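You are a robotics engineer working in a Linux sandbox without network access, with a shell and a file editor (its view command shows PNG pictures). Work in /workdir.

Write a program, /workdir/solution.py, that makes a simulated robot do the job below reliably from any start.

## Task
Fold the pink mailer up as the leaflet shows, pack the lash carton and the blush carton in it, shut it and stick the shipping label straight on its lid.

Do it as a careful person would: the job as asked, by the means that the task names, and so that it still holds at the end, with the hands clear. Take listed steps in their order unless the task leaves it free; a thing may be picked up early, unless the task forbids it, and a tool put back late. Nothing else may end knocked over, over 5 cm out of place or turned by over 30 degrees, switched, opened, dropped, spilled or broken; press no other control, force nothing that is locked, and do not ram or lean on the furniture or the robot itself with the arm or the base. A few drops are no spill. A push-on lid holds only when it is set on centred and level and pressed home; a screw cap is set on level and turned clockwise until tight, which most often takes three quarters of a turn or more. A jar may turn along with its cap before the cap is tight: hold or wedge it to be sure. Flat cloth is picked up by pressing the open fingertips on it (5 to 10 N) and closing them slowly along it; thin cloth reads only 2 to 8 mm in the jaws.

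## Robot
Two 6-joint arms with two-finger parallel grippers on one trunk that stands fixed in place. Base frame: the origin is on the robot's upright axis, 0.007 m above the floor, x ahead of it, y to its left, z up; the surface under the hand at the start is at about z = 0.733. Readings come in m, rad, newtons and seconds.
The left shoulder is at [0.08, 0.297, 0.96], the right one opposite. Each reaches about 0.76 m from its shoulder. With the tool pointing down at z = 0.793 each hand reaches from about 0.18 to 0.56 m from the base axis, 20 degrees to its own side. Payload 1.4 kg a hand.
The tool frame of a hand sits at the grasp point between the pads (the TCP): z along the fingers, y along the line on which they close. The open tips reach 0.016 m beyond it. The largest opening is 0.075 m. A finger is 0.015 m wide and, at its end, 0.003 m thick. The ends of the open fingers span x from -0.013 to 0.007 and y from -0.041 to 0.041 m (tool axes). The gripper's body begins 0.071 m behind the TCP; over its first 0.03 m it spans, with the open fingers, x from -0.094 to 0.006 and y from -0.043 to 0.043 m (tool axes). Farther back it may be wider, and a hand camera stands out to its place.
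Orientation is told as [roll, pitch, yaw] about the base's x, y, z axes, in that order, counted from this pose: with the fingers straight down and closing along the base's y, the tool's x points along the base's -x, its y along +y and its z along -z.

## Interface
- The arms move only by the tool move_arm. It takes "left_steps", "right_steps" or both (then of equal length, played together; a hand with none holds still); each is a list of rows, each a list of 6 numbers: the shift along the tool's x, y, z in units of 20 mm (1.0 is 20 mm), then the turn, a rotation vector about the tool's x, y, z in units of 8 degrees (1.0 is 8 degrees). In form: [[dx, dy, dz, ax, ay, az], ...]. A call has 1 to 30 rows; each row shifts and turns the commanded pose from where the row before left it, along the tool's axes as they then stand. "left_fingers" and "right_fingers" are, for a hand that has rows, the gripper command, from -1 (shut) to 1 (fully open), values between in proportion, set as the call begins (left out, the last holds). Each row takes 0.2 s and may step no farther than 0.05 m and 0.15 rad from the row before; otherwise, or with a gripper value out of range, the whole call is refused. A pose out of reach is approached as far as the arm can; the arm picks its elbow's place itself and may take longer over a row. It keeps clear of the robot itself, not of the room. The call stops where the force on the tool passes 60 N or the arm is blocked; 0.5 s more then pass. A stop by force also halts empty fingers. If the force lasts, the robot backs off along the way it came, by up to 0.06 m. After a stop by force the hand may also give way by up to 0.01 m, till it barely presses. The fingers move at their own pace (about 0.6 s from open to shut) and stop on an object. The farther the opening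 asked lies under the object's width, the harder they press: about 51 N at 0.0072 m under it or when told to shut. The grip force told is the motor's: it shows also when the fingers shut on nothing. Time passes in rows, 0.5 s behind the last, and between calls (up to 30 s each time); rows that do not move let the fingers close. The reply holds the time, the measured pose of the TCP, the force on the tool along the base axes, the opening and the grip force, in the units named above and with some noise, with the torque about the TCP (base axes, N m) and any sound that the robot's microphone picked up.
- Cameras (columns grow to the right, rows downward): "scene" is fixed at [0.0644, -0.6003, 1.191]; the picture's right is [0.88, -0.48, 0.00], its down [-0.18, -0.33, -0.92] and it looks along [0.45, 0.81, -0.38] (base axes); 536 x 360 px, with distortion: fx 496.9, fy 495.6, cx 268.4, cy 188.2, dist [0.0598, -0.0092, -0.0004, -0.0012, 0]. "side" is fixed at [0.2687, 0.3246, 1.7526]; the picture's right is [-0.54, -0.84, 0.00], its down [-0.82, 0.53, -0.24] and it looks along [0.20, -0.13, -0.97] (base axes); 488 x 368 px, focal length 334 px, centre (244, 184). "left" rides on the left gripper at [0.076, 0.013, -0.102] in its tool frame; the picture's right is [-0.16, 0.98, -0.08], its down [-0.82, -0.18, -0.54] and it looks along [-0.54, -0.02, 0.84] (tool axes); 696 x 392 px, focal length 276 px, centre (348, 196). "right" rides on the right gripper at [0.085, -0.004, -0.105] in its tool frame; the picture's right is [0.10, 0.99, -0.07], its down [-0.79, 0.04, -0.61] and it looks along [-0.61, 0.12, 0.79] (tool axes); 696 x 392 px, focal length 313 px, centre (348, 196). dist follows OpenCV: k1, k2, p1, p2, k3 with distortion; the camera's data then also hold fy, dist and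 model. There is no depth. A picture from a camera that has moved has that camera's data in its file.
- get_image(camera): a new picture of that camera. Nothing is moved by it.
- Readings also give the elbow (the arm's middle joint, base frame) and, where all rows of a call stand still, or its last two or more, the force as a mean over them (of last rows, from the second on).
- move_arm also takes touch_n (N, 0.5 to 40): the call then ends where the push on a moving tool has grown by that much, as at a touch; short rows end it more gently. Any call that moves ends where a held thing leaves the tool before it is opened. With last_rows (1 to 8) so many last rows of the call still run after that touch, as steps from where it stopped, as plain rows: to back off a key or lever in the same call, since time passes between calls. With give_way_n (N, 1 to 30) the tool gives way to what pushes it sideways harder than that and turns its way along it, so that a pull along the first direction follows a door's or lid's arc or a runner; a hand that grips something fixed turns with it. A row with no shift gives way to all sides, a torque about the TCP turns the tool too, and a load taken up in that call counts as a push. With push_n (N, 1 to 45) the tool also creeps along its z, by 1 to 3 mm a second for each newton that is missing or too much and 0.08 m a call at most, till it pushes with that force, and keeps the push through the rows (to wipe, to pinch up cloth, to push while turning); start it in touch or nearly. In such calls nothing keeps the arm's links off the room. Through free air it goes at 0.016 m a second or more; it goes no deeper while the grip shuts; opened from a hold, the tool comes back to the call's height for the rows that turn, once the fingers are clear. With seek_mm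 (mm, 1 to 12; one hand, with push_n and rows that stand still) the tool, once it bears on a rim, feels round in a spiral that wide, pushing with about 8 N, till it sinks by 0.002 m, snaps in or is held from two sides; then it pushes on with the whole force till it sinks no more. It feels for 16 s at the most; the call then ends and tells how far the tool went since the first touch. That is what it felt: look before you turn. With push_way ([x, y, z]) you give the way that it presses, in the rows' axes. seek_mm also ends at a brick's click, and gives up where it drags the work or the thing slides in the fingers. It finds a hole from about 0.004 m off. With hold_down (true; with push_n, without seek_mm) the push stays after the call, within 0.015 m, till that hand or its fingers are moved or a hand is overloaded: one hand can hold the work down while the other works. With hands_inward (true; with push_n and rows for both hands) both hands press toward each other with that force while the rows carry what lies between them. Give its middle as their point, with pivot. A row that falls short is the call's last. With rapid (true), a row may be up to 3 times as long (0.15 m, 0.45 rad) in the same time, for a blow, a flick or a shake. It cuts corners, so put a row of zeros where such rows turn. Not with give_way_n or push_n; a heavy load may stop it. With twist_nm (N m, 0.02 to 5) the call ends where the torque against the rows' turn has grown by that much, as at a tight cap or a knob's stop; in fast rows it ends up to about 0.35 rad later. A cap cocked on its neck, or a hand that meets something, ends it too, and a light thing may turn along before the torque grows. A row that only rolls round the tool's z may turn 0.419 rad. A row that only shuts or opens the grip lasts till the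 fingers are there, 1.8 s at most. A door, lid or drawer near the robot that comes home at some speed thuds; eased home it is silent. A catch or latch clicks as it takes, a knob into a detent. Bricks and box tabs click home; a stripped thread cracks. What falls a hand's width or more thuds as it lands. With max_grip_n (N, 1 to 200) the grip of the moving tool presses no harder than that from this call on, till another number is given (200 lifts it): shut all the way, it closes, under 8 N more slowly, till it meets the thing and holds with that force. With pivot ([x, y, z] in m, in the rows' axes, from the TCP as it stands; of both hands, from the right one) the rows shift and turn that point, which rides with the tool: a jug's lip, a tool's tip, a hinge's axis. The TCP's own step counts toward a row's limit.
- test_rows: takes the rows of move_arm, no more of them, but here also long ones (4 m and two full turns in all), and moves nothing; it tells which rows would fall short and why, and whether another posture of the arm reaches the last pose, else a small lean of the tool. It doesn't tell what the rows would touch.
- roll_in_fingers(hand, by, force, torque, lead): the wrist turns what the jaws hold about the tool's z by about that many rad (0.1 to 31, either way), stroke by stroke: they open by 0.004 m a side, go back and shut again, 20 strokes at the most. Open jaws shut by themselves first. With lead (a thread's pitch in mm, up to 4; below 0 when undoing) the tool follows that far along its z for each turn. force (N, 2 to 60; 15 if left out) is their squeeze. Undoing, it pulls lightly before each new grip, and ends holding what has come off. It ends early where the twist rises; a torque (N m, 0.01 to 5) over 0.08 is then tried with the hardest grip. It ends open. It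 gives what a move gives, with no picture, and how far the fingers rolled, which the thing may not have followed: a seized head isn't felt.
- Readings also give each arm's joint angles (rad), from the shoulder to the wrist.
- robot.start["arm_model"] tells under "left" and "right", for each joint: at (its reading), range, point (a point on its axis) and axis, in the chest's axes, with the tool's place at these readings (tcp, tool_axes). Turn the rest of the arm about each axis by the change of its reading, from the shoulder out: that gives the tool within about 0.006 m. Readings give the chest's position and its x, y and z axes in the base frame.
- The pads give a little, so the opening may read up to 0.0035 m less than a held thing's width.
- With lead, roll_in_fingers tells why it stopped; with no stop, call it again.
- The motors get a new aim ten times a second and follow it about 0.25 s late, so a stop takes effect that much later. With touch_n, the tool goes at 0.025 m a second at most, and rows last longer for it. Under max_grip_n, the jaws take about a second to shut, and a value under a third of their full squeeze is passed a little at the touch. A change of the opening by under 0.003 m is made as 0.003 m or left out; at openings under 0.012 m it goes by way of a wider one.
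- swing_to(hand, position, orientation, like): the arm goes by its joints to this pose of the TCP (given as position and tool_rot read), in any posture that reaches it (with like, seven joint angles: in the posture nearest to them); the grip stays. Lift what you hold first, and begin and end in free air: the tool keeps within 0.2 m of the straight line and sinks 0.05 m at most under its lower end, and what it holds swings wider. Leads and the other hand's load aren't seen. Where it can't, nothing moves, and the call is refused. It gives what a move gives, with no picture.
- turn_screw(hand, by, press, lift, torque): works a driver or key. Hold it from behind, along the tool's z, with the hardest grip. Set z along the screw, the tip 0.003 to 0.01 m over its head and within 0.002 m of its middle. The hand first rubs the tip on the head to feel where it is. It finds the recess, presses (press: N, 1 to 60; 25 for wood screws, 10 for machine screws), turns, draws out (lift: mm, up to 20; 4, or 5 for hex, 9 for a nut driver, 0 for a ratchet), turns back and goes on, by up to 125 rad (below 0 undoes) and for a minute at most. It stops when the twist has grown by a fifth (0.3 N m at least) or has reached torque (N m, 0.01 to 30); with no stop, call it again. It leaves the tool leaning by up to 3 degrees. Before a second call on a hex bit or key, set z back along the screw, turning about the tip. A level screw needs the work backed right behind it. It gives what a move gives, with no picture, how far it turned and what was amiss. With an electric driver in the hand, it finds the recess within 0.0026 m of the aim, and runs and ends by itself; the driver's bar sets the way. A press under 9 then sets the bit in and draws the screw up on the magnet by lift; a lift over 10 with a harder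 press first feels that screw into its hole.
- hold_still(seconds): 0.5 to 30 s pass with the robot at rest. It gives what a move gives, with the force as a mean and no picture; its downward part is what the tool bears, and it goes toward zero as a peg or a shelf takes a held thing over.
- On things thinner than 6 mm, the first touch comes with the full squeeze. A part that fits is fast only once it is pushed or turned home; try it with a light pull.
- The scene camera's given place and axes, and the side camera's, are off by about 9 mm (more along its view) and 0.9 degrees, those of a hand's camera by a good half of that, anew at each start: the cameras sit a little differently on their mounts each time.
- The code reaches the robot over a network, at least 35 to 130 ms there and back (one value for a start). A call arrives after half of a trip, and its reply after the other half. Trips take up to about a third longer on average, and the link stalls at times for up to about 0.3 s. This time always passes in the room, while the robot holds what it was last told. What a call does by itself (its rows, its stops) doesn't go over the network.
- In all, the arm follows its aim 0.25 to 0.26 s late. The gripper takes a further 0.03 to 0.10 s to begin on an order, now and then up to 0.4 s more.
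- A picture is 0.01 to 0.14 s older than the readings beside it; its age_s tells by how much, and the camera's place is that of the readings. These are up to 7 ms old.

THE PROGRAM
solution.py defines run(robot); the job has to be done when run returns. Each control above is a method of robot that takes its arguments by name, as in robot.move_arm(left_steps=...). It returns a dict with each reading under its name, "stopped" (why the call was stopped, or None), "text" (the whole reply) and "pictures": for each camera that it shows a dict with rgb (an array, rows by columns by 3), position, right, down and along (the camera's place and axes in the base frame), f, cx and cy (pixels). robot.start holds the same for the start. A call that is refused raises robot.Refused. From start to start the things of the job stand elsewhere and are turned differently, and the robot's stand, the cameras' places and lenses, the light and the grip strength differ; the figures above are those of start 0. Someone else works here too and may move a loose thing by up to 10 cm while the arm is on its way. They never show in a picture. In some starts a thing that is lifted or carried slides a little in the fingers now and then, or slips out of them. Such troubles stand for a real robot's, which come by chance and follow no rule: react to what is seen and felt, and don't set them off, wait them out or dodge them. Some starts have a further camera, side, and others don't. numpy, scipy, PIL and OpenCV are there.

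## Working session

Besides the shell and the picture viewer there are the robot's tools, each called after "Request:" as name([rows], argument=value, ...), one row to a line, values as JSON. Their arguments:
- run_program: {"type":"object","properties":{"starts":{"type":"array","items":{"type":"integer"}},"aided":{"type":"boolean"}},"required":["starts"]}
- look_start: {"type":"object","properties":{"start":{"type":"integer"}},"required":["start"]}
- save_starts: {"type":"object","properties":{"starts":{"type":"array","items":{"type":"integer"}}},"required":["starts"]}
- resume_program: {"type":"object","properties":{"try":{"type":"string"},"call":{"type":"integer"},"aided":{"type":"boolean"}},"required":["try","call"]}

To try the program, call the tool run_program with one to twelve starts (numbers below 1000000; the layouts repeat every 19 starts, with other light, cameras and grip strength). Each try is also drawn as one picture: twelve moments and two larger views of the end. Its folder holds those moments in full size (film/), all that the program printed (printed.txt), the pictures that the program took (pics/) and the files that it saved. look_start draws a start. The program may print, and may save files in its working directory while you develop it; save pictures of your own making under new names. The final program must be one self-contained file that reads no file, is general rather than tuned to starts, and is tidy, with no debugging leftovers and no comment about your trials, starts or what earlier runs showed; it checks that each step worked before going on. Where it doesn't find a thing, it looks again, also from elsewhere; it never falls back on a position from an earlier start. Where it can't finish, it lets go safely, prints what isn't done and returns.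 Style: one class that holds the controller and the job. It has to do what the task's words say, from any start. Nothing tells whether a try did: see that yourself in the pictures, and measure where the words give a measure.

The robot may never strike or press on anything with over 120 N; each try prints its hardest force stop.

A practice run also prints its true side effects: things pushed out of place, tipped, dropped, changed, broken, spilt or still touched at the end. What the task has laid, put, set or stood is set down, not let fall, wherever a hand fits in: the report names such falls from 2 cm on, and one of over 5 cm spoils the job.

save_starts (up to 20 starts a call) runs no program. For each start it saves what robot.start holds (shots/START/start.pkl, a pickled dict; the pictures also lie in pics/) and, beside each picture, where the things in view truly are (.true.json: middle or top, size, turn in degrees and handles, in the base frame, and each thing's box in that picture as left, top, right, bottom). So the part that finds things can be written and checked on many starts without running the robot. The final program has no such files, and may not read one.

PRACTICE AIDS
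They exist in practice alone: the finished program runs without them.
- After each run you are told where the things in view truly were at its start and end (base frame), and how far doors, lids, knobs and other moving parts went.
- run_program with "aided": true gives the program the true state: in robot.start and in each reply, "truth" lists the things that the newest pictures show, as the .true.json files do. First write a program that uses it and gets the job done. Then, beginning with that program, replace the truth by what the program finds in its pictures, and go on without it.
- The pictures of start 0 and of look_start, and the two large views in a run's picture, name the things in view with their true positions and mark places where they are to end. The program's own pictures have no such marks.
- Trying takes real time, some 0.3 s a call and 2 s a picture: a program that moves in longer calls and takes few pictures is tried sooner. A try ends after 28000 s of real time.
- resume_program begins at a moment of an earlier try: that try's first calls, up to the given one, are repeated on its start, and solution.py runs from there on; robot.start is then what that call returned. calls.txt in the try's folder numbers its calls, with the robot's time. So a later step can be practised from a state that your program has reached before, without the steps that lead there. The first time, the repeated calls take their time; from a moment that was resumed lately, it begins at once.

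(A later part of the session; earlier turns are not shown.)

```bash
cd /workdir && python3 - <<'E'
s=open('src/a_head.py').read()
s=s.replace('''def arm_balls(frames):''','''def within_reach(hand, tip, joints):
    """The fingertip pose nearest to tip that the arm can take from these joint angles; it gives up orientation first."""
    if arm_joints(hand, tip @ pose(-TIP))[1] >= 0.07:
        return tip

    def misfit(x):
        gap = invert(tip) @ arm_frames(hand, x)[6] @ pose(TIP)
        return np.r_[gap[:3, 3], 30 * to_rotvec(gap[:3, :3])]

    low, high = np.r_[LOW[:2] + 0.07, -1.0, LOW[3:] + 0.07], HIGH - 0.07
    fit = least_squares(misfit, np.clip(joints, low + 0.01, high - 0.01), bounds=(low, high), max_nfev=20, ftol=1e-3)
    return arm_frames(hand, fit.x)[6] @ pose(TIP)


def arm_balls(frames):''')
open('src/a_head.py','w').write(s)
s=open('src/b_core.py').read()
s=s.replace('''        joints = self.motor_joints(hand, tip)
        joints += self.trim''','''        possible = within_reach(hand, tip, self.read_joints(hand))
        gap = invert(tip) @ possible
        if np.linalg.norm(gap[:3, 3]) > 10 or np.linalg.norm(to_rotvec(gap[:3, :3])) > 0.5:
            raise RuntimeError(f"the {hand} hand can't reach {tip[:3, 3].round()}")
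        bent(self, hand, gap)
        joints = self.motor_joints(hand, possible)
        joints += self.trim''').replace('''        if arm_joints(hand, tip @ pose(-TIP))[1] < -0.05:
            raise RuntimeError(f"the {hand} hand can't reach {tip[:3, 3].round()}")
''','')
open('src/b_core.py','w').write(s)
s=open('dev/devlib.py').read()
s=s.replace("def snap(j","BENT={}\ndef bent(j,h,g):\n    a=np.linalg.norm(to_rotvec(g[:3,:3]))/DEG\n    if a>2: BENT[h[0]]=max(BENT.get(h[0],0),round(a))\ndef snap(j")
s=s.replace("    if R.rep: s+=' | '","    if BENT: s+=f' BENT{BENT}'; BENT.clear()\n    if R.rep: s+=' | '")
open('dev/devlib.py','w').write(s)
E
./m.sh back n=9 x=440 y=70 yaw=-90 clear=1
```

```text
[1 62.0] deep l[-77 83 117] F[-2 2 1] w24.0 box[ 0 -3 -0] 1 bw=74 fw=80 lfe=15 | 
[3 64.0] hold l[-76 84 117] F[ 1 -2 13] w2.6 box[ 1 -2 -0] 1 bw=72 fw=80 lfe=15 l=7 | L.pad>lid:7 L.pad>left_wing:7
[4 64.0] seen box[ 1 -2 -0] 1 bw=72 fw=80 lfe=15 l=7 | 
[5 66.3] at r[134 87 23] F[-1 -7 1] w0.0  bw=71 fw=80 lfe=15 l=8 BENT{'r': 12} | 
[6 70.4] 90 r[99 29 38] F[ 3 -0 -2] w0.0 box[-0 -1 -0] -0 bw=70 fw=79 lfe=15 l=9 rbe=93 BENT{'r': 3} | R.fing>right_back_ear:6 R.tip>right_back_ear:3
[7 72.1] 140 r[75 44 36] F[ 4 -10 3] w0.0  bw=69 fw=79 lfe=15 l=10 rbe=140 | R.tip>right_back_ear:6
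[8 75.4] off r[126 38 52] F[-1 1 2] w0.0 box[-1 -0 -0] -0 bw=69 fw=79 lfe=15 l=10 rbe=81 | R.tip>right_back_ear:6
[10 80.0] at r[136 -76 26] F[ 2 -2 2] w0.0 box[-1 -1 -0] -0 bw=69 fw=79 lfe=15 l=10 rbe=81 | 
[11 82.5] 90 r[ 95 -26 26] F[ 3 -7 1] w0.0 box[-1 -1 -0] -0 bw=70 fw=95 lfe=15 l=10 rbe=81 rfe=97 | R.fing>right_front_ear:2 R.tip>right_front_ear:3
[12 84.0] 140 r[ 75 -41 29] F[ 4 -1 2] w0.0 box[-1 -1 -0] -0 bw=68 fw=76 lfe=15 l=11 rbe=81 rfe=140 | R.tip>right_front_ear:4
[13 85.5] off r[125 -31 39] F[-2 5 -0] w0.0 box[-1 -1 -0] -0 bw=68 fw=76 lfe=15 l=11 rbe=81 rfe=79 | R.tip>right_front_ear:3
[16 91.4] upright r[ 71 -92 89] F[-0 3 -1] w0.0 box[-1 -1 -0] -0 bw=69 fw=83 lfe=16 l=10 rbe=81 rfe=79 | R.tip>front:5
[17 91.4] seen box[-1 -1 -0] -0 bw=69 fw=83 lfe=16 l=10 rbe=81 rfe=79 | 
[18 92.3] hold l[-76 72 120] F[-1 7 14] w2.6 box[ 0 1 -0] 0 bw=78 fw=83 lfe=16 l=10 rbe=81 rfe=79 | 
[19 96.0] lifted l[-76 64 148] F[ 0 -0 -2] w2.6 box[-1 -0 14] 1 tilt13 bw=72 fw=83 lfe=16 rbe=81 rfe=79 | 
[20 97.3] at r[212 -5 33] F[ 5 5 -2] w0.0 box[-5 -3 14] 1 tilt11 bw=73 fw=82 lfe=16 rbe=80 rfe=79 riw=6 row=11 rwt=7 | R.fing>right_inner:3
[21 98.4] down r[199 -5 55] F[ 4 3 -2] w0.0 l[-85 66 119] F[-5 1 15] w2.6 box[ -7 -10 0] 2 bw=74 fw=82 lfe=16 l=11 rbe=80 rfe=79 riw=8 row=23 rwt=8 | R.fing>right_inner:3 R.tip>right_inner:2
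[22 99.9] up r[101 -8 112] F[ 4 -4 0] w0.0 box[ -6 -10 -0] 2 bw=73 fw=79 lfe=16 l=12 rbe=87 rfe=88 riw=4 row=84 rwt=5 | R.tip>right_inner:2 R.fing>right_inner:18 R.pad>right_inner:9
[23 101.0] open r[118 -10 102] F[-1 4 2] w63.9 box[ -6 -10 -0] 2 bw=73 fw=79 lfe=16 l=12 rbe=90 rfe=90 riw=5 row=90 rwt=6 | R.tip>right_inner:3
[24 101.9] 55 r[ 95 -11 91] F[ 4 -3 4] w63.9 box[ -6 -10 -0] 2 bw=73 fw=79 lfe=16 l=12 rbe=94 rfe=93 riw=12 row=91 rwt=30 | R.tip>right_inner:4
[25 103.0] 105 r[ 83 -11 65] F[ 0 -1 6] w58.1 box[ -6 -10 -0] 2 bw=73 fw=79 lfe=16 l=12 rbe=93 rfe=89 riw=29 row=87 rwt=67 | R.tip>right_inner:6
[26 104.1] 46 r[ 79 -11 47] F[ 3 -3 6] w46.0 box[ -6 -10 -0] 2 bw=73 fw=79 lfe=16 l=12 rbe=88 rfe=89 riw=70 row=87 rwt=58 | R.tip>right_inner:6 R.pad>right_inner:3
[27 105.6] soft r[ 84 -10 42] F[-2 0 8] w22.3 box[ -6 -10 -0] 2 bw=74 fw=79 lfe=16 l=12 rbe=89 rfe=89 riw=107 row=89 rwt=46 | R.tip>right_inner:1 R.pad>right_inner:9 R.pad>right_outer:10
[28 106.5] hard r[ 87 -10 41] F[-0 -1 9] w13.2 box[ -6 -10 -0] 2 bw=74 fw=79 lfe=16 l=11 rbe=90 rfe=89 riw=123 row=90 rwt=46 | R.pad>right_outer:23 R.pad>right_inner:23
[29 108.0] off r[ 94 -14 97] F[ 0 -1 -2] w40.0 box[ -5 -10 -0] 2 bw=74 fw=79 lfe=16 l=11 rbe=81 rfe=79 riw=70 row=51 rwt=33 | R.pad>right_outer:22 R.pad>right_inner:23 R.tip>right_inner:2
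[30 108.0] seen box[ -5 -10 -0] 2 bw=74 fw=79 lfe=16 l=11 rbe=81 rfe=79 riw=70 row=51 rwt=33 | 
[31 108.7] hold l[-76 62 120] F[-1 6 14] w2.6 box[ 1 1 -0] 1 bw=82 fw=79 lfe=16 l=11 rbe=81 rfe=79 riw=70 row=51 rwt=33 | 
[32 112.2] at r[ 50 -67 43] F[-0 -5 2] w29.9 box[ 1 1 -0] 1 bw=83 fw=78 lfe=16 l=10 rbe=81 rfe=79 riw=74 row=46 rwt=36 | R.fin>right_inner:1
[34 114.2] 6 r[ 62 -59 28] F[-1 -7 6] w7.0 box[ 1 2 -0] 1 bw=87 fw=81 lfe=16 l=5 rbe=81 rfe=72 riw=77 row=30 rwt=35 | R.fin>right_inner:3 R.pad>front:2 R.fin>right_front_ear:3
[35 115.3] 15 r[ 62 -59 26] F[-5 -6 15] w7.1 box[ 1 2 -0] 1 bw=88 fw=81 lfe=16 l=4 rbe=81 rfe=64 riw=77 row=30 rwt=36 | R.pad>front:3 R.fin>right_front_ear:13 R.fin>right_inner:4
[36 116.4] 25 r[ 63 -58 24] F[-11 -5 25] w7.4 box[ 1 2 -0] 1 bw=88 fw=80 lfe=16 l=4 rbe=81 rfe=63 riw=77 row=30 rwt=37 | R.pad>front:4 R.fin>right_front_ear:22 R.fin>right_inner:3
[37 118.1] off r[ 56 -61 34] F[-0 2 -2] w7.1 box[1 1 2] 1 tilt2 bw=87 fw=78 lfe=16 l=7 rbe=81 rfe=64 riw=72 row=33 rwt=34 | R.pad>front:5 R.fin>right_front_ear:21 R.fin>right_inner:2 R.slider>right_inner:1
[38 118.1] seen box[1 1 2] 1 tilt2 bw=87 fw=78 lfe=16 l=7 rbe=81 rfe=64 riw=72 row=33 rwt=34 | 
took 6 s
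```

```bash
cd /workdir && python3 - <<'E'
s=open('src/e_fold.py').read()
s=s.replace('''    def lean_lid(self, hand, wall, lid=0):
        self.move(**{hand: [self.on_lid(hand, wall + lid, (0, 0, -12.5), wall=wall, at=(0, 56, 0))]}); status(self, "hold", hand)
''','''    def lean_lid(self, hand, wall):
        self.move(**{hand: [self.on_lid(hand, wall + 3, (0, 0, -press), wall=wall, at=(-25, 56, 0)) for press in (1.5, 1.5, 1.5, 12.5)]}); status(self, "hold", hand)
''')
s=s.replace('''        self.move(**{hand: [point(30, 4, 35, 48, 1.5)], other: [hold]});''','''        self.move(**{hand: [point(30, 4, 35, 48, 1.5)], other: [(hold[0], hold[1] / 8)] * 4 + [hold]});''')
open('src/e_fold.py','w').write(s)
s=open('dev/e10.py').read().replace("'left',86","'left',87").replace("'left',89,3","'left',90"); open('dev/e10.py','w').write(s)
E
./m.sh rears n=9 x=440 y=70 yaw=-90 clear=1
```

```text
[1 93.6] hold l[-76 63 121] F[-0 3 15] w2.6 box[ 1 2 -0] 1 bw=84 fw=83 lfe=16 l=6 rbe=81 rfe=79 | 
[2 97.3] lifted l[-76 59 149] F[ 0 -0 -2] w2.6 box[-0 2 14] 1 tilt14 bw=75 fw=82 lfe=16 rbe=80 rfe=79 | 
[3 98.6] at r[212 -5 33] F[ 5 5 -2] w0.0 box[-5 -0 13] 1 tilt12 bw=76 fw=82 lfe=16 rbe=80 rfe=79 riw=6 row=11 rwt=7 | R.fing>right_inner:4
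[4 100.5] down r[199 -2 58] F[ 3 3 -1] w0.0 l[-78 60 120] F[-3 -0 16] w2.6 box[-1 -4 -0] 1 bw=82 fw=82 lfe=16 l=8 rbe=80 rfe=78 riw=8 row=26 rwt=8 | R.fing>right_inner:3
[5 102.0] up r[101 -8 112] F[ 4 -4 0] w0.0 box[-1 -4 -0] 1 bw=81 fw=79 lfe=16 l=9 rbe=89 rfe=88 riw=4 row=87 rwt=4 | R.fing>right_inner:3 R.tip>right_inner:2
[6 103.1] open r[118 -9 103] F[-0 4 2] w63.9 box[-1 -4 -0] 1 bw=81 fw=79 lfe=16 l=9 rbe=90 rfe=90 riw=7 row=90 rwt=8 | R.tip>right_inner:3
[7 104.0] 55 r[ 96 -10 90] F[ 4 -2 3] w63.9 box[-1 -4 -0] 1 bw=81 fw=79 lfe=16 l=9 rbe=90 rfe=91 riw=12 row=91 rwt=35 | R.tip>right_inner:4
[8 105.1] 105 r[ 85 -10 64] F[ 0 -0 6] w58.1 box[-1 -4 -0] 1 bw=81 fw=80 lfe=16 l=9 rbe=89 rfe=89 riw=22 row=88 rwt=74 | R.tip>right_inner:5
[9 106.2] 46 r[ 80 -11 44] F[ 2 -2 5] w46.0 box[-1 -4 -0] 1 bw=81 fw=81 lfe=16 l=9 rbe=89 rfe=89 riw=48 row=88 rwt=80 | R.tip>right_inner:6 R.pad>right_inner:2
[10 107.7] soft r[ 91 -11 37] F[-1 1 6] w14.5 box[-1 -4 -0] 1 bw=81 fw=81 lfe=16 l=9 rbe=92 rfe=92 riw=96 row=90 rwt=74 | R.tip>right_inner:1 R.pad>right_inner:10 R.pad>right_outer:10
[11 108.6] hard r[ 94 -10 37] F[ 1 -1 7] w8.8 box[-1 -4 -0] 1 bw=81 fw=81 lfe=16 l=9 rbe=90 rfe=90 riw=107 row=90 rwt=74 | R.pad>right_outer:27 R.pad>right_inner:23
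[12 110.1] off r[ 95 -13 97] F[ 1 -1 -1] w40.0 box[-1 -4 -0] 1 bw=81 fw=81 lfe=16 l=9 rbe=89 rfe=89 riw=106 row=89 rwt=73 | R.pad>right_outer:16 R.pad>right_inner:15
[13 110.1] seen box[-1 -4 -0] 1 bw=81 fw=81 lfe=16 l=9 rbe=89 rfe=89 riw=106 row=89 rwt=73 | 
[14 111.8] hold l[-76 58 121] F[-0 3 14] w2.6 box[ 1 2 -0] 1 bw=85 fw=81 lfe=16 l=8 rbe=89 rfe=89 riw=106 row=89 rwt=73 | 
[15 115.3] at r[ 51 -66 41] F[-0 -4 1] w30.0 box[ 1 2 -0] 1 bw=86 fw=81 lfe=16 l=8 rbe=89 rfe=89 riw=106 row=89 rwt=73 | 
[17 117.3] 6 r[ 57 -58 34] F[-1 -8 7] w7.0 box[ 1 2 -0] 1 bw=87 fw=82 lfe=16 l=7 rbe=89 rfe=89 riw=108 row=89 rwt=69 | R.pad>front:2 R.fin>right_inner:6
[18 118.4] 15 r[ 57 -57 32] F[-6 -6 16] w7.0 box[ 1 2 -0] 1 bw=87 fw=83 lfe=16 l=6 rbe=89 rfe=89 riw=108 row=89 rwt=70 | R.pad>front:2 R.fin>right_inner:15
[19 119.5] 25 r[ 58 -56 29] F[-12 -6 26] w6.9 box[ 1 2 -0] 1 bw=87 fw=83 lfe=16 l=5 rbe=89 rfe=89 riw=107 row=89 rwt=70 | R.pad>front:2 R.fin>right_inner:25
[20 121.2] off r[ 52 -61 38] F[-1 2 -1] w7.0 box[ 1 1 -0] 1 bw=88 fw=82 lfe=16 l=6 rbe=89 rfe=89 riw=108 row=89 rwt=69 | R.pad>front:2 R.fin>right_inner:25
[21 121.2] seen box[ 1 1 -0] 1 bw=88 fw=82 lfe=16 l=6 rbe=89 rfe=89 riw=108 row=89 rwt=69 | 
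took 3 s
```

```bash
cd /workdir && python3 - <<'E'
s=open('src/b_core.py').read()
s=s.replace('''        for hand in set(SIDE) - set(paths):
            tip, hold = self.goal[hand]
            if hold[0, 2] < -12:
                paths[hand] = [(tip, np.array([[*-0.8 * push[0, :2], hold[0, 2]], hold[1]]))
                               for _, push in paths[OTHER[hand]]]''','''        self.load.update({hand: path[-1][1] for hand, path in paths.items()})
        for hand in set(SIDE) - set(paths):
            if self.load[hand][0, 2] < -12:
                paths[hand] = [(self.goal[hand][0], self.load[hand] - push * [[0.8, 0.8, 0], [0, 0, 0]])
                               for _, push in paths[OTHER[hand]]]''')
s=s.replace("        pictures = robot.start","        self.load = {hand: SLACK for hand in SIDE}\n        pictures = robot.start")
s=s.replace("                    self.trim[hand] = np.zeros(6)\n","                    self.trim[hand], self.load[hand] = np.zeros(6), SLACK\n")
open('src/b_core.py','w').write(s)
s=open('src/e_fold.py').read()
s=s.replace("(0, 0, -press), wall=wall, at=(-25, 56, 0))","(0, -press / 6, -press), wall=wall, at=(-25, 56, 110))")
a=s.index('    def seat_side')
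s=s[:a]+'''    def seat_side(self, hand):
        """Presses a rolled side's ridge with one finger while the other holds the front wall upright."""
        point = lambda lift, push=0, press=0: self.on_front_wall(hand, 88, (-0.35 * press, push, -press), 0, lift, -52, 42, 0)
        self.move(fingers={hand: 30}, **{hand: [point(60), point(14)]}); status(self, "at", hand)
        self.move(fingers={hand: 7}, **{hand: [point(14, 3)] * 3}); status(self, "wall", hand)
        for press in (6, 15, 25):
            self.move(**{hand: [point(6, 4, press)] * 2}); status(self, press, hand)
        snap(self, "f")
        self.move(**{hand: [point(12)] * 2}); status(self, "off", hand)

    def press_ridge(self, hand):
        point = lambda z, press=0: self.near(hand, (-93, 0, z), slant(24, 0), (-1, 0, 0), (0, 0, -press))
        self.move(fingers={hand: 30}, **{hand: [point(100), point(72)]})
        self.settle(hand)
        for press in (6, 15, 25):
            self.move(**{hand: [point(66, press)] * 2}); status(self, press, hand)
        self.move(**{hand: [point(68), point(110)]}); status(self, "off", hand)
'''
s=s.replace("x=-45, lean=30):","x=-45, lean=30, draw=1 / 3):").replace("on=pose((0, -lift / 3, lift)) @","on=pose((0, -lift * draw, lift)) @")
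open('src/e_fold.py','w').write(s)
s=open('dev/e10.py').read()+'''    def swap():
        j.move(right=[j.on_front_wall('right',88,x=-40)]); j.grip('right')
        j.move(fingers={'left':30},left=[j.shifted('left',(0,0,0))]*2+[j.on_lid('left',88,depth=-70),j.stand_by('left')]); status(j,'free','right')
        path=[j.shifted('right',(0,0,15))]; j.box=level_pose(430,0,j.table,-90*DEG)
        j.move(right=path+[j.on_front_wall('right',88,x=-40,lift=15,draw=0)]+[j.on_front_wall('right',90,(0,0,-p),x=-40) for p in (1.5,1.5,12.5)])
    yield 'swap',swap
    yield 'lears',lambda:(j.fold_ear('left','back'),j.fold_ear('left','front'))
    yield 'lside',lambda:j.roll_side('left')
    yield 'lseat',lambda:j.press_ridge('left')
    yield 'tray',lambda:j.move(fingers={'right':30},right=[j.on_front_wall('right',90,x=-40,back=b) for b in (0,0,60)]+[j.stand_by('right')],left=[j.stand_by('left')])
'''
open('dev/e10.py','w').write(s)
E
./m.sh n=9 x=440 y=70 yaw=-90 clear=1 | tail -n +41
```

```text
[52 97.8] lifted l[-76 59 148] F[ 0 -0 -2] w2.6 box[-1 -0 14] 0 tilt14 bw=72 fw=82 lfe=16 l=3 rbe=80 rfe=79 | 
[53 99.1] at r[212 -5 33] F[ 5 5 -2] w0.0 box[-6 -3 14] 1 tilt12 bw=73 fw=82 lfe=16 l=5 rbe=80 rfe=79 riw=6 row=11 rwt=7 | R.fing>right_inner:3
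[54 101.0] down r[197 -5 56] F[ 3 2 -1] w0.0 l[-78 59 120] F[-3 2 16] w2.6 box[-2 -8 -0] 0 bw=80 fw=82 lfe=16 l=9 rbe=80 rfe=78 riw=7 row=26 rwt=8 | R.fing>right_inner:3
[55 102.5] up r[103 -8 111] F[ 4 -3 -0] w0.0 box[-2 -8 -0] 0 bw=80 fw=79 lfe=16 l=10 rbe=88 rfe=88 riw=4 row=86 rwt=5 | R.fing>right_inner:3 R.tip>right_inner:2
[56 103.6] open r[118 -10 102] F[-1 4 2] w63.9 box[-2 -8 -0] 0 bw=80 fw=79 lfe=16 l=10 rbe=90 rfe=90 riw=7 row=90 rwt=8 | R.tip>right_inner:3
[57 104.5] 55 r[ 96 -11 90] F[ 4 -2 3] w63.9 box[-2 -8 -0] 0 bw=80 fw=79 lfe=16 l=10 rbe=91 rfe=91 riw=12 row=91 rwt=35 | R.tip>right_inner:4
[58 105.6] 105 r[ 84 -11 64] F[ 0 -0 6] w58.1 box[-2 -8 -0] 0 bw=80 fw=79 lfe=16 l=10 rbe=89 rfe=90 riw=24 row=88 rwt=71 | R.tip>right_inner:5
[59 106.7] 46 r[ 80 -12 44] F[ 3 -2 5] w46.0 box[-2 -8 -0] 0 bw=80 fw=80 lfe=16 l=10 rbe=89 rfe=89 riw=51 row=87 rwt=77 | R.tip>right_inner:6 R.pad>right_inner:2
[60 108.2] soft r[ 91 -11 37] F[-1 1 7] w12.7 box[-2 -8 -0] 0 bw=80 fw=80 lfe=16 l=10 rbe=91 rfe=91 riw=103 row=90 rwt=70 | R.tip>right_inner:1 R.pad>right_inner:10 R.pad>right_outer:8
[61 109.1] hard r[ 94 -11 36] F[ 1 -1 7] w8.7 box[-2 -8 -0] 1 bw=81 fw=81 lfe=16 l=9 rbe=90 rfe=90 riw=109 row=90 rwt=71 | R.pad>right_outer:33 R.pad>right_inner:36
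[62 110.6] off r[ 95 -13 97] F[ 1 -1 -1] w40.0 box[-2 -8 0] 1 bw=81 fw=81 lfe=16 l=9 rbe=89 rfe=89 riw=108 row=89 rwt=70 | R.pad>right_outer:6 R.pad>right_inner:8
[63 110.6] seen box[-2 -8 0] 1 bw=81 fw=81 lfe=16 l=9 rbe=89 rfe=89 riw=108 row=89 rwt=70 | 
[64 112.3] hold l[-75 59 120] F[ 0 5 14] w2.6  bw=84 fw=81 lfe=16 l=10 rbe=89 rfe=89 riw=108 row=89 rwt=70 | 
[65 115.8] at r[ 50 -57 43] F[-1 1 1] w30.0  bw=85 fw=81 lfe=16 l=9 rbe=89 rfe=89 riw=108 row=89 rwt=70 | 
[66 116.9] wall r[ 50 -56 44] F[-1 -3 1] w7.2  bw=87 fw=88 lfe=16 l=6 rbe=89 rfe=89 riw=108 row=89 rwt=69 | R.pad>front:2
[67 118.0] 6 r[ 56 -53 30] F[-3 -2 5] w7.1 box[ 0 0 -0] 1 bw=89 fw=91 lfe=16 l=3 rbe=89 rfe=89 riw=90 row=86 rwt=53 | R.pad>front:7 R.tip>right_inner:8 R.fing>right_inner:1 R.fin>right_inner:2
[68 119.1] 15 r[ 56 -53 29] F[-7 -2 14] w7.2 box[ 0 0 -0] 1 bw=90 fw=91 lfe=16 l=3 rbe=89 rfe=89 riw=90 row=86 rwt=55 | R.pad>front:3 R.tip>right_inner:1 R.fing>right_inner:3 R.fin>right_inner:5
[69 120.2] 25 r[ 56 -53 27] F[-12 -2 24] w7.5 box[ 1 0 -0] 1 bw=90 fw=91 lfe=16 l=3 rbe=89 rfe=89 riw=88 row=86 rwt=58 | R.pad>front:4 R.tip>right_inner:1 R.fing>right_inner:4 R.fin>right_inner:10
[70 121.9] off r[ 50 -59 39] F[-1 -0 -0] w7.0 box[ 0 -0 -0] 1 bw=90 fw=86 lfe=16 l=3 rbe=89 rfe=88 riw=78 row=82 rwt=51 | R.pad>front:4 R.tip>right_inner:1 R.fing>right_inner:4 R.fin>right_inner:10
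[71 121.9] seen box[ 0 -0 -0] 1 bw=90 fw=86 lfe=16 l=3 rbe=89 rfe=88 riw=78 row=82 rwt=51 | 
[74 127.8] free r[ 39 -52 32] F[ 1 -0 1] w2.5 box[-2 7 1] 0 tilt1 bw=85 fw=86 lfe=16 l=3 rbe=87 rfe=88 riw=76 row=80 rwt=49 | R.tip>right_inner:1 R.fing>right_inner:10 R.pad>front:9 L.slider>left_wing:14
[76 129.7] seen box[-13 12 4] 3 tilt4 bw=76 fw=81 lfe=16 rbe=81 rfe=83 riw=69 row=66 rwt=43 | R.fing>right_inner:3 R.fin>right_inner:23
[77 132.0] at l[-135 89 26] F[-1 5 0] w0.0 box[0 2 3] 1 tilt3 bw=77 fw=81 lfe=16 rbe=81 rfe=83 riw=71 row=67 rwt=41 | R.fin>right_inner:25
[78 136.1] 90 l[-100 30 38] F[-4 0 -2] w0.0 box[1 3 2] 1 tilt2 bw=78 fw=82 lbe=92 lfe=17 rbe=82 rfe=83 riw=72 row=67 rwt=40 | R.fin>right_inner:23 L.fing>left_back_ear:2 L.tip>left_back_ear:3
[79 137.8] 140 l[-71 47 36] F[-3 -7 3] w0.0 box[3 7 2] -0 tilt2 bw=78 fw=82 lbe=140 lfe=17 rbe=82 rfe=83 riw=73 row=67 rwt=40 | L.tip>left_back_ear:6 R.fin>right_inner:23
[80 141.1] off l[-126 38 52] F[1 1 2] w0.0 box[3 7 2] -0 tilt2 bw=79 fw=82 lbe=81 lfe=17 rbe=82 rfe=84 riw=73 row=67 rwt=40 | L.tip>left_back_ear:4 R.fin>right_inner:20
[82 145.7] at l[-136 -76 26] F[-3 -2 2] w0.0 box[4 7 1] 0 tilt1 bw=81 fw=83 lbe=81 lfe=17 rbe=83 rfe=84 riw=74 row=68 rwt=40 | R.fin>right_inner:21
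[83 148.2] 90 l[-94 -25 27] F[-3 -4 1] w0.0 box[4 7 0] 0 bw=82 fw=83 lbe=81 lfe=94 rbe=84 rfe=84 riw=75 row=68 rwt=41 | R.fin>right_inner:23 L.fing>left_front_ear:3 L.tip>left_front_ear:3
[84 149.7] 140 l[-76 -34 27] F[-5 1 1] w0.0 box[ 5 6 -0] 1 bw=82 fw=83 lbe=81 lfe=135 rbe=84 rfe=84 riw=75 row=68 rwt=41 | L.tip>left_front_ear:4 R.fin>right_inner:21
[85 151.2] off l[-125 -31 39] F[ 2 4 -0] w0.0 box[ 5 6 -0] 1 bw=83 fw=83 lbe=81 lfe=76 rbe=84 rfe=84 riw=74 row=68 rwt=42 | L.tip>left_front_ear:4 R.fin>right_inner:17
[87 152.7] seen box[ 5 6 -0] 1 bw=83 fw=84 lbe=81 lfe=76 rbe=84 rfe=84 riw=74 row=68 rwt=42 | R.fin>right_inner:15
[88 155.4] lifted r[ 44 -80 60] F[-0 -0 -2] w2.5 box[ 7 -22 14] -4 tilt14 bw=68 fw=76 lbe=81 lfe=76 rbe=81 rfe=79 riw=67 row=51 rwt=42 | R.fin>right_inner:14
[89 156.7] at l[-208 -3 33] F[-5 4 -3] w0.0 box[ 7 -27 14] -3 tilt14 bw=67 fw=77 lbe=80 lfe=76 liw=5 low=9 lwt=5 rbe=81 rfe=79 riw=67 row=51 rwt=42 | L.tip>left_inner:2 L.fing>left_inner:3
[90 158.6] down l[-194 -6 54] F[-2 2 -2] w0.0 r[ 44 -79 32] F[ 1 -1 17] w2.5 box[ 6 -20 1] -4 bw=66 fw=90 lbe=80 lfe=76 liw=7 low=25 lwt=8 rbe=81 rfe=84 riw=67 row=48 rwt=42 | L.fing>left_inner:2
[91 160.1] up l[-103 -9 108] F[-5 -2 -1] w0.0 box[ 6 -20 -0] -4 bw=66 fw=90 lbe=85 lfe=88 liw=5 low=82 lwt=6 rbe=81 rfe=84 riw=66 row=48 rwt=41 | L.fing>left_inner:12 L.tip>left_inner:4
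[92 161.2] open l[-118 -11 101] F[2 3 1] w63.9 box[ 6 -19 -0] -4 bw=66 fw=90 lbe=90 lfe=90 liw=5 low=90 lwt=6 rbe=81 rfe=84 riw=66 row=48 rwt=41 | L.tip>left_inner:3
[93 162.1] 55 l[-95 -13 90] F[-5 -2 4] w63.9 box[ 6 -19 -0] -4 bw=66 fw=90 lbe=93 lfe=90 liw=12 low=91 lwt=33 rbe=81 rfe=84 riw=66 row=48 rwt=41 | L.tip>left_inner:5
[94 163.2] 105 l[-82 -13 64] F[-1 -1 7] w58.1 box[ 6 -19 -0] -4 bw=65 fw=90 lbe=96 lfe=89 liw=35 low=89 lwt=62 rbe=81 rfe=84 riw=66 row=48 rwt=41 | L.tip>left_inner:6
[95 164.3] 46 l[-77 -11 47] F[-3 -2 6] w46.0 box[ 6 -19 -0] -4 bw=65 fw=90 lbe=88 lfe=89 liw=77 low=87 lwt=51 rbe=81 rfe=84 riw=66 row=48 rwt=41 | L.tip>left_inner:6 L.pad>left_inner:3
[96 165.8] soft l[-80 -11 43] F[ 2 -1 10] w27.8 box[ 6 -19 -0] -4 bw=65 fw=90 lbe=89 lfe=89 liw=106 low=89 lwt=39 rbe=81 rfe=84 riw=66 row=48 rwt=41 | L.tip>left_inner:1 L.pad>left_inner:10 L.pad>left_outer:10
[97 166.7] hard l[-83 -10 42] F[-0 -2 10] w20.2 box[ 6 -19 -0] -4 bw=65 fw=90 lbe=89 lfe=89 liw=120 low=89 lwt=35 rbe=81 rfe=84 riw=66 row=48 rwt=41 | L.pad>left_outer:26 L.pad>left_inner:23
[98 168.2] off l[-94 -14 97] F[ 0 -1 -2] w40.0 box[ 6 -19 -0] -4 bw=65 fw=90 lbe=81 lfe=84 liw=68 low=50 lwt=30 rbe=81 rfe=84 riw=66 row=48 rwt=41 | L.pad>left_outer:26 L.pad>left_inner:23 L.tip>left_inner:1
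[99 168.2] seen box[ 6 -19 -0] -4 bw=65 fw=90 lbe=81 lfe=84 liw=68 low=50 lwt=30 rbe=81 rfe=84 riw=66 row=48 rwt=41 | 
[104 174.7] 6 l[-94 1 71] F[ 0 1 12] w30.0  bw=65 fw=90 lbe=81 lfe=84 liw=80 low=46 lwt=36 rbe=80 rfe=84 riw=65 row=48 rwt=40 | L.tip>left_inner:9
[105 175.8] 15 l[-96 1 71] F[-0 0 20] w30.0  bw=65 fw=90 lbe=80 lfe=84 liw=80 low=45 lwt=36 rbe=80 rfe=84 riw=65 row=48 rwt=40 | L.tip>left_inner:17
[106 176.9] 25 l[-103  1 69] F[-1 1 30] w30.0  bw=66 fw=90 lbe=72 lfe=83 liw=81 low=40 lwt=36 rbe=80 rfe=84 riw=65 row=48 rwt=40 | L.tip>left_inner:24
[107 178.8] off l[-100 -2 100] F[-1 -1 -2] w30.0  bw=66 fw=90 lbe=74 lfe=83 liw=68 low=41 lwt=30 rbe=80 rfe=84 riw=65 row=48 rwt=40 | L.tip>left_inner:14
[108 178.8] seen  bw=66 fw=90 lbe=74 lfe=83 liw=68 low=41 lwt=30 rbe=80 rfe=84 riw=65 row=48 rwt=40 | 
[110 183.5] seen box[11 -5 -0] 2 bw=64 fw=82 lbe=74 lfe=76 liw=67 low=41 lwt=30 rbe=80 rfe=79 riw=67 row=40 rwt=42 | 9
took 20 s
```

```bash
cd /workdir && sed -i 's/s\*232.4/s*233.0/' rep.py && sed -i 's/depth=24/depth=17/' src/e_fold.py && ./m.sh n=9 x=440 y=70 yaw=-90 clear=1 | tail -n +55 | grep -v -E '\] (at|90|140|55|105|46|open|soft) ' | sed 's/rbe=8. rfe=8. //; s/lbe=[89]. //' | cut -c1-190
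```

```text
[66 116.7] wall r[ 50 -55 44] F[-1 -3 0] w7.2  bw=89 fw=88 lfe=16 l=4 riw=113 row=90 rwt=63 | R.pad>front:3
[67 117.8] 6 r[ 56 -52 34] F[-3 -3 7] w7.2 box[ 1 1 -0] 1 bw=91 fw=92 lfe=16 riw=113 row=89 rwt=63 | R.pad>front:5 R.fin>right_inner:7
[68 118.9] 15 r[ 56 -52 33] F[-6 -3 16] w7.3 box[ 1 1 -0] 1 bw=91 fw=92 lfe=16 riw=113 row=89 rwt=64 | R.pad>front:4 R.fin>right_inner:14
[69 120.0] 25 r[ 56 -52 31] F[-11 -3 25] w7.5 box[ 1 1 -0] 1 bw=91 fw=92 lfe=16 riw=112 row=89 rwt=64 | R.pad>front:5 R.fin>right_inner:23
[70 121.7] off r[ 52 -58 37] F[-1 1 -1] w7.0 box[ 1 0 -0] 1 bw=91 fw=89 lfe=16 riw=112 row=89 rwt=63 | R.pad>front:5 R.fin>right_inner:23
[71 121.7] seen box[ 1 0 -0] 1 bw=91 fw=89 lfe=16 riw=112 row=89 rwt=63 | 
[74 127.4] free r[ 39 -55 30] F[ 0 -0 1] w2.6 box[-2 3 1] 0 tilt1 bw=85 fw=87 lfe=16 llw=3 riw=80 row=82 rwt=48 | R.pad>front:6 R.fing>right_inner:7 L.slider>left_wing:5
[76 129.3] seen box[-13 12 4] 3 tilt5 bw=77 fw=81 lfe=16 riw=68 row=67 rwt=43 | R.fing>right_inner:3 R.fin>right_inner:24
[80 140.7] off l[-126 38 52] F[1 1 2] w0.0 box[4 8 2] -0 tilt2 bw=81 fw=82 lfe=17 riw=73 row=68 rwt=42 | L.tip>left_back_ear:4 R.fin>right_inner:22
[85 150.8] off l[-125 -31 39] F[ 2 4 -0] w0.0 box[7 8 0] 1 bw=83 fw=83 lfe=70 riw=76 row=70 rwt=41 | L.tip>left_front_ear:4 R.fin>right_inner:20
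[87 152.3] seen box[ 7 8 -0] 1 bw=83 fw=83 lfe=70 riw=76 row=70 rwt=41 | R.fin>right_inner:21
[88 155.0] lifted r[ 43 -80 60] F[-0 -0 -1] w2.5 box[ 5 -23 16] -4 tilt15 bw=69 fw=75 lfe=69 rbe=81 rfe=79 riw=68 row=51 rwt=42 | R.fin>right_inner:20
[90 158.2] down l[-196 -5 52] F[-3 2 -3] w0.0 r[ 43 -77 31] F[ 1 -1 15] w2.5 box[ 5 -17 1] -3 tilt1 bw=67 fw=89 lfe=70 liw=10 low=20 lwt=11 riw=67 row=48 rwt=42 | L.fing>left_inner:5
[91 159.7] up l[-94 -13 110] F[-3 -3 -0] w0.0 box[ 6 -16 -0] -4 bw=67 fw=89 lfe=70 lwt=34 riw=67 row=48 rwt=42 | L.fing>left_inner:3 L.tip>left_inner:3
[97 166.3] hard l[-92 -21 27] F[ 2 -1 5] w2.5 box[ 6 -16 -0] -4 bw=66 fw=89 lfe=87 low=3 lwt=33 riw=67 row=48 rwt=42 | L.pad>left_front_ear:7
[98 167.8] off l[-94 -14 97] F[-0 -1 -2] w40.0 box[ 6 -16 -0] -4 bw=66 fw=89 lfe=70 low=3 lwt=33 riw=67 row=48 rwt=42 | L.pad>left_front_ear:0
[99 167.8] seen box[ 6 -16 -0] -4 bw=66 fw=89 lfe=70 low=3 lwt=33 riw=67 row=48 rwt=42 | 
[103 173.6] 6 l[-101 -11 48] F[1 1 2] w30.0  bw=66 fw=89 lfe=57 low=3 lwt=33 riw=66 row=48 rwt=41 | L.tip>left_front_ear:1
[104 174.7] 15 l[-113 -23 26] F[1 2 2] w29.9  bw=66 fw=89 lfe=19 low=3 lwt=33 riw=66 row=48 rwt=41 | L.tip>left_front_ear:1 L.fing>left_front_ear:2
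[105 175.8] 25 l[-125 -36  7] F[1 3 5] w29.8 box[-1 -1 -0] 0 bw=66 fw=89 lfe=-4 lwt=33 riw=66 row=48 rwt=41 | L.fing>left_front_ear:3 L.fin>left_front_ear:5 L.tip>left_outer:6
[106 177.7] off l[-96 -1 104] F[-0 -1 -2] w30.0 box[-1 -1 -0] 0 bw=66 fw=89 lfe=52 lwt=33 riw=66 row=48 rwt=41 | L.fin>left_front_ear:2 L.tip>left_outer:5 L.fing>left_front_ear:1
[107 177.7] seen box[-1 -1 -0] 0 bw=66 fw=89 lfe=52 lwt=33 riw=66 row=48 rwt=41 | 
[109 182.4] seen box[ 12 -10 -0] 2 bw=66 fw=81 lbe=79 lfe=53 low=3 lwt=32 rbe=80 rfe=79 riw=68 row=41 rwt=43 | R.slider>right_inner:1 R.tip>floor:7 R.pad>front:0
took 21 s
```

```bash
cd /workdir && sed -i 's/s\*233.0/s*232.6/' rep.py && python3 - <<'E'
s=open('rep.py').read()
s=s.replace("""            mujoco.mj_step(m,d,10)
""","""            for h in S.SIDE:
                a1,a2=s.names.index(h+' top'),s.names.index(h+' inner'); H=h[0].upper()
                if q[a1]+q[a2]>172*D and min(q[:2])>83.5*D and max([0]+[v for k_,v in s.touch.items() if k_.startswith((H+'.fin',H+'.tip')) and k_.endswith((h+' inner',h+' top'))])>13: s.relax[a1]=s.relax[a2]=9
                if s.relax[a1]>2: m.qpos_spring[s.q[[a1,a2]]]=90*D; m.jnt_stiffness[s.j[[a1,a2]]]=3; s.relax[[a1,a2]]=9
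            mujoco.mj_step(m,d,10)
""")
open('rep.py','w').write(s)
E
cat > f.sh <<'E'
#!/bin/bash
# terse view of a log: only lines whose tag matches $1, contacts only if not tip/pad/fing
grep -E "\] ($1) |Error|!|took" | sed -E 's/[LR]\.(tip|pad|fing)>(left|right|front|back|lid|floor)[a-z_]*:[0-9]+ ?//g; s/ [lr][bf]e=(8[5-9]|9[0-4])//g; s/ (r|l)(iw|ow|wt)=(8[7-9]|9[0-3])//g' | cut -c1-200
E
chmod +x f.sh; python3 -c "
import rep
for k,t in rep.layout(9).items():
    if 'mailer' not in k and 'centre' in t: print(k,[round(x*1e3) for x in t['centre']],t.get('yaw'))"; ./m.sh n=9 | ./f.sh "seen|lifted|free|25|in|at"
```

```text
lash carton [579, 375, 748] 176.0
blush carton [628, 262, 748] -131.0
shipping label [562, -211, 814] -124.0
label feeder [595, -233, 776] -124.0
[8 15.1] in l[-128 -87 23] F[-4 1 3] w30.0  lfe=20 |  
[17 30.0] in l[-76 117 37] F[-1 4 0] w72.0 box[ 9 -56 116] -1 tilt27 bw=3 fw=21 lfe=20 low=-4 | L.cam>left_inner:2
[33 60.9] seen box[12 15 1] 10 bw=79 fw=79 lfe=15 | 
[37 64.4] seen box[ 3 -1 -0] 1 bw=75 fw=79 lfe=15 l=6 | 
[38 66.7] at r[148 104 58] F[5 2 8] w0.0  bw=75 fw=79 lfe=15 l=7 BENT{'r': 10} | R.fing>label_feeder:26 R.slider>label_feeder:51
[43 80.4] at r[136 -74 27] F[ 2 -0 2] w0.0 box[-0 -1 -0] -0 bw=73 fw=78 lfe=15 l=8 | 
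[50 91.8] seen box[-0 -1 -0] -0 bw=74 fw=83 lfe=16 l=8 rfe=79 | 
[52 97.6] lifted l[-82 59 152] F[ 0 -0 -2] w2.6 box[ 1 3 13] 1 tilt13 bw=76 fw=82 lfe=16 rfe=79 | R.fing>label_feeder:15
[53 98.9] at r[198 -8 42] F[ 3 4 -0] w0.0 box[ 2 3 14] 1 tilt14 bw=75 fw=82 lfe=16 rfe=79 | R.fing>label_feeder:49 R.fin>label_feeder:42
[63 110.4] seen box[ 3 1 -0] 1 bw=87 fw=82 lfe=16 l=3 rfe=79 | 
[65 115.6] at r[ 50 -57 44] F[-1 1 1] w30.0  bw=88 fw=82 lfe=16 l=6 rfe=79 | 
[69 120.0] 25 r[ 88 -57 4] F[-7 -0 18] w7.3 box[ 1 -0 -0] 0 bw=94 fw=84 lfe=16 rfe=8 | R.fin>right_front_ear:13  R.fin>front:4 R.tip>table:12
[71 121.7] seen box[ 1 -0 4] 0 tilt4 bw=94 fw=81 lfe=16 l=3 rfe=18 | 
[74 127.4] free r[ 39 -56 29] F[ 0 -0 0] w2.5 box[-4 2 0] 0 bw=72 fw=87 lfe=16 rfe=60 | R.fin>right_front_ear:2 L.slider>left_wing:1 L.fin>left_wing:0 
[76 129.3] seen box[-3 2 -0] 0 bw=68 fw=90 lfe=16 rfe=60 | 
[77 131.6] at l[-135 91 21] F[-1 6 -0] w0.0  bw=68 fw=90 lfe=16 rfe=60 | 
[82 145.3] at l[-136 -73 28] F[-3 -2 2] w0.0 box[ 3 1 -0] -1 bw=68 fw=90 lbe=29 lfe=17 llw=6 rfe=61 | 
[87 152.3] seen box[ 3 1 -0] -0 bw=68 fw=90 lbe=29 lfe=79 llw=6 rfe=61 | 
[88 155.0] lifted r[ 41 -61 61] F[ 0 -0 -1] w2.5 box[-0 -7 16] 0 tilt16 bw=65 fw=75 lbe=29 lfe=79 llw=6 rfe=61 | 
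[89 156.3] at l[-210 -3 33] F[-5 4 -3] w0.0 box[ 2 -11 19] 1 tilt11 bw=65 fw=80 lbe=29 lfe=79 liw=6 llw=6 low=10 lwt=6 rfe=61 | 
[99 167.8] seen box[-1 -1 -0] -1 bw=54 fw=90 lbe=71 liw=53 llw=6 low=64 lwt=33 rfe=62 | 
[106 176.3] 25 l[-94 5 76] F[-0 -1 38] w30.0 box[-1 0 -0] 0 bw=58 fw=90 lbe=62 lfe=84 liw=78 llw=6 low=50 lwt=29 rfe=62 | 
[108 178.2] seen box[-1 1 -0] 0 bw=59 fw=90 lbe=61 lfe=84 liw=58 llw=6 low=49 lwt=36 rfe=62 | 
[110 182.9] seen box[ 9 -5 -0] -1 bw=59 fw=81 lbe=61 lfe=79 liw=44 llw=6 low=48 lwt=25 rfe=62 | 
took 18 s
```

```bash
cd /workdir && python3 - <<'E'
s=open('src/e_fold.py').read()
a=s.index('    def hold_lid'); b=s.index('    def fold_ear')
s=s[:a]+'''    def on_lid_corner(self, hand, wall, lid=4, press=0, back=0):
        along = slant(90, -45)
        return self.near(hand, (-72, 190, CARD / 2) - back * along, along, (0, -1, 0), (0, -press / 6, -press),
                         on=folded({"back": wall, "lid": lid})["lid"], at=(-25, 56, 120))

    def hold_lid(self, hand):
        self.move(fingers={hand: 30}, **{hand: [self.shifted(hand, (0, 0, 0))] * 2})
        relocate(self)
        self.move(**{hand: [self.on_lid_corner(hand, self.angles["back"], self.angles["lid"], back=back) for back in (30, 0)]}); status(self, "deep", hand)
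        self.grip(hand)
        self.move(**{hand: [self.on_lid_corner(hand, 78, press=1)]})

    def bear_down(self, hand, point):
        """Sets the mailer down lightly, so that it comes to rest unstrained, and then presses it on the table."""
        self.move(**{hand: [(point[0], point[1] / 8)] * 3 + [point]}); status(self, "hold", hand)

    def carry_box(self, hand, target):
        up = self.shifted(hand, (0, 0, 50))
        self.move(**{hand: [up, (target @ invert(self.box) @ up[0], SLACK)]})
        self.box = target

'''+s[b:]
open('src/e_fold.py','w').write(s)
s=open('dev/e10.py').read()
s=s[:s.index("    yield 'rears'")]+'''    yield 'poseR',lambda:(j.hold_lid('left'),j.carry_box('left',level_pose(420,170,j.table,-92*DEG)),j.bear_down('left',j.on_lid_corner('left',78,press=12.5)))
    yield 'rears',lambda:(j.fold_ear('right','back'),j.fold_ear('right','front'),j.right_front_wall('right'))
    yield 'rside',lambda:(j.bear_down('left',j.on_lid_corner('left',87,press=12.5)),j.roll_side('right'))
    yield 'rseat',lambda:(j.bear_down('left',j.on_lid_corner('left',90,press=12.5)),j.seat_side('right'))
    def swap():
        j.move(right=[j.on_front_wall('right',88,x=-40)]); j.grip('right')
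        j.move(fingers={'left':30},left=[j.shifted('left',(0,0,0))]*2+[j.shifted('left',(-70,0,70)),j.near('left',(-260,-30,170),slant(25,20),slant(90,-110))]); status(j,'free','right')
        j.carry_box('right',level_pose(420,-10,j.table,-88*DEG)); j.bear_down('right',j.on_front_wall('right',90,(0,0,-12.5),x=-40))
    yield 'swap',swap
    yield 'lears',lambda:(j.fold_ear('left','back'),j.fold_ear('left','front'))
    yield 'lside',lambda:j.roll_side('left')
    yield 'lseat',lambda:j.press_ridge('left')
    yield 'tray',lambda:j.move(fingers={'right':30},right=[j.on_front_wall('right',90,x=-40,back=b) for b in (0,0,60)]+[j.stand_by('right')],left=[j.stand_by('left')])
'''
open('dev/e10.py','w').write(s)
E
./m.sh n=9 | ./f.sh "seen|lifted|free|25|deep|at|hold"
```

```text
[3 6.2] hold r[ 3 28 6] F[ 0 1 26] w0.0  | 
[33 60.9] seen box[12 15 1] 10 bw=79 fw=79 lfe=15 | 
[35 61.8] seen  bw=75 fw=79 lfe=15 | 
[36 62.9] deep l[-73 91 133] F[-0 4 2] w30.0  bw=75 fw=79 lfe=15 | 
[40 68.1] hold l[-70 78 136] F[ 2 -3 12] w2.7 box[ 5 3 -0] 1 bw=80 fw=79 lfe=15 l=3 BENT{'l': 6} | 
[41 68.1] seen box[ 5 3 -0] 1 bw=80 fw=79 lfe=15 l=3 | 
[42 70.6] at r[135 85 29] F[ 2 -6 1] w0.0  bw=80 fw=79 lfe=15 l=3 | 
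[47 84.3] at r[135 -75 26] F[ 4 -2 1] w0.0 box[-4 -1 -0] 0 bw=76 fw=78 lfe=16 l=7 rbe=81 | 
[54 95.7] seen box[-4 -2 -0] -0 bw=77 fw=83 lfe=16 l=6 rbe=81 rfe=78 | 
[55 97.4] hold l[-72 59 137] F[-2 5 14] w2.7 box[ 1 -0 -0] 0 bw=87 fw=83 lfe=16 l=4 rbe=80 rfe=78 | 
[56 101.1] lifted l[-73 57 167] F[ 0 -1 -2] w2.6 box[-2 2 15] -0 tilt14 bw=76 fw=82 lfe=16 rbe=80 rfe=78 | 
[57 102.4] at r[207 -4 31] F[ 2 5 -3] w0.0 box[-14 -2 15] -1 tilt11 bw=78 fw=82 lfe=16 rbe=80 rfe=78 riw=5 row=10 rwt=6 | 
   ! 65 112.4 ['heard: click, click']
[67 113.9] seen box[-6 -5 -0] 1 bw=85 fw=82 lfe=16 l=5 riw=99 rwt=79 | 
[68 115.6] hold l[-71 52 137] F[-1 5 14] w2.7 box[ 2 -1 -0] 0 bw=88 fw=82 lfe=16 l=6 riw=100 rwt=79 | 
[69 119.1] at r[ 50 -59 43] F[-1 0 1] w30.0 box[ 2 -1 -0] 0 bw=90 fw=82 lfe=16 l=4 riw=100 rwt=79 | 
[73 123.5] 25 r[ 56 -54 30] F[-11 -3 25] w7.5 box[ 2 -1 -0] 1 bw=91 fw=91 lfe=16 | R.fin>right_top:4 R.fin>right_inner:20
[75 125.2] seen box[ 2 -1 -0] 1 bw=91 fw=89 lfe=16 | 
[78 131.3] free r[ 39 -56 30] F[ 0 -0 0] w2.6 box[-3 2 1] -0 tilt1 bw=85 fw=87 lfe=16 BENT{'l': 2} | L.slider>tuck:6
[80 135.3] hold r[ 37 -57 29] F[-0 -0 13] w2.6 box[-4 -0 0] 0 bw=83 fw=90 lfe=16 | 
[81 135.3] seen box[-4 -0 0] 0 bw=83 fw=90 lfe=16 | 
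[82 138.0] at l[-135 85 30] F[-1 1 1] w0.0  bw=83 fw=90 lfe=17 | 
[87 151.7] at l[-136 -73 28] F[-4 -2 2] w0.0 box[ 1 3 -0] -0 bw=83 fw=90 lbe=81 lfe=17 | 
[92 158.7] seen box[ 1 4 -0] -0 bw=83 fw=90 lbe=81 lfe=79 | 
[93 161.4] lifted r[ 46 -62 59] F[ 0 -0 -2] w2.5 box[ 6 -6 21] -1 tilt8 bw=83 fw=83 lbe=80 lfe=79 | 
[94 162.7] at l[-209 -3 32] F[-5 4 -3] w0.0 box[10 -8 20] -0 tilt8 bw=83 fw=83 lbe=80 lfe=79 liw=5 low=9 lwt=6 | 
[104 174.2] seen box[ 3 -3 0] -0 bw=83 fw=90 lbe=81 liw=32 low=50 lwt=55 | 
[111 182.7] 25 l[-111  1 52] F[ 0 -0 23] w29.5  bw=88 fw=90 lbe=65 lfe=79 liw=49 low=7 lwt=77 | L.j5>tuck:10 
[113 184.6] seen box[-1 0 0] -0 bw=83 fw=90 lbe=76 lfe=83 liw=28 low=43 lwt=50 | 
[115 189.3] seen box[ 5 -3 0] -0 bw=83 fw=89 lbe=76 lfe=81 liw=27 low=39 lwt=47 | 
took 21 s
```

```bash
cd /workdir && sed -i 's/j=MailerJob.__new__(MailerJob); j.__dict__.update(d); j.robot=R;/j=MailerJob.__new__(MailerJob); j.__dict__.update(d); upgrade(j); j.robot=R;/' dev/devlib.py && cat >> dev/devlib.py <<'E'
def upgrade(j):
    if not hasattr(j,'load'): j.load={h:SLACK for h in SIDE}; j.goal={h:(g[0],SLACK) for h,g in j.goal.items()}
E
./m.sh lears n=9 k=1 nokeep=1 | sed -E 's/ r(be|fe|iw|ow|wt)=[0-9]+//g' | cut -c1-200 | tail -n +3
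```

```text
[3 164.6] down l[-197 -2 56] F[-4 2 -1] w0.0 r[ 46 -59 29] F[ 3 0 14] w2.6 box[ 5 -3 0] -0 bw=83 fw=90 lbe=80 lfe=79 liw=8 low=24 lwt=9 | L.fing>left_inner:3
[4 166.1] up l[-102 -7 111] F[-5 -2 0] w0.0 box[ 4 -3 1] -0 tilt1 bw=83 fw=91 lbe=88 lfe=89 liw=4 low=85 lwt=4 | L.fing>left_inner:4 L.tip>left_inner:3
[5 167.2] open l[-119 -9 102] F[2 3 1] w63.9 box[ 4 -3 0] -0 bw=83 fw=90 lbe=90 lfe=90 liw=5 low=90 lwt=6 | L.tip>left_inner:3
[6 168.1] 55 l[-96 -10 90] F[-5 -1 4] w63.9 box[ 4 -3 -0] -0 bw=83 fw=90 lbe=90 lfe=90 liw=12 low=90 lwt=33 | L.tip>left_inner:5
[7 169.2] 105 l[-86 -10 61] F[-0 1 5] w58.1 box[ 4 -3 -0] -0 bw=83 fw=90 lbe=88 lfe=89 liw=11 low=85 lwt=91 | L.tip>left_inner:4
[8 170.3] 46 l[-79 -10 46] F[-3 -1 6] w46.0 box[ 4 -3 -0] -0 bw=85 fw=90 lbe=93 lfe=90 liw=28 low=90 lwt=96 | L.tip>left_inner:6 L.pad>left_inner:2
[9 171.8] soft l[-86 -9 40] F[ 3 -1 8] w18.7 box[ 4 -3 -0] -0 bw=85 fw=90 lbe=89 lfe=89 liw=62 low=89 lwt=98 | L.tip>left_inner:2 L.pad>left_inner:11 L.pad>left_outer:8
[10 172.7] hard l[-87 -9 40] F[ 0 -2 9] w18.0 box[ 4 -3 -0] -0 bw=85 fw=90 lbe=89 lfe=89 liw=65 low=89 lwt=97 | L.pad>left_outer:14 L.pad>left_inner:27
[11 174.2] off l[-95 -13 97] F[-0 -1 -2] w40.0 box[ 3 -3 0] -0 bw=83 fw=90 lbe=81 lfe=85 liw=32 low=50 lwt=55 | L.pad>left_outer:14 L.pad>left_inner:27 L.tip>left_inner:1
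[12 174.2] seen box[ 3 -3 0] -0 bw=83 fw=90 lbe=81 lfe=85 liw=32 low=50 lwt=55 | 
took 2 s
```

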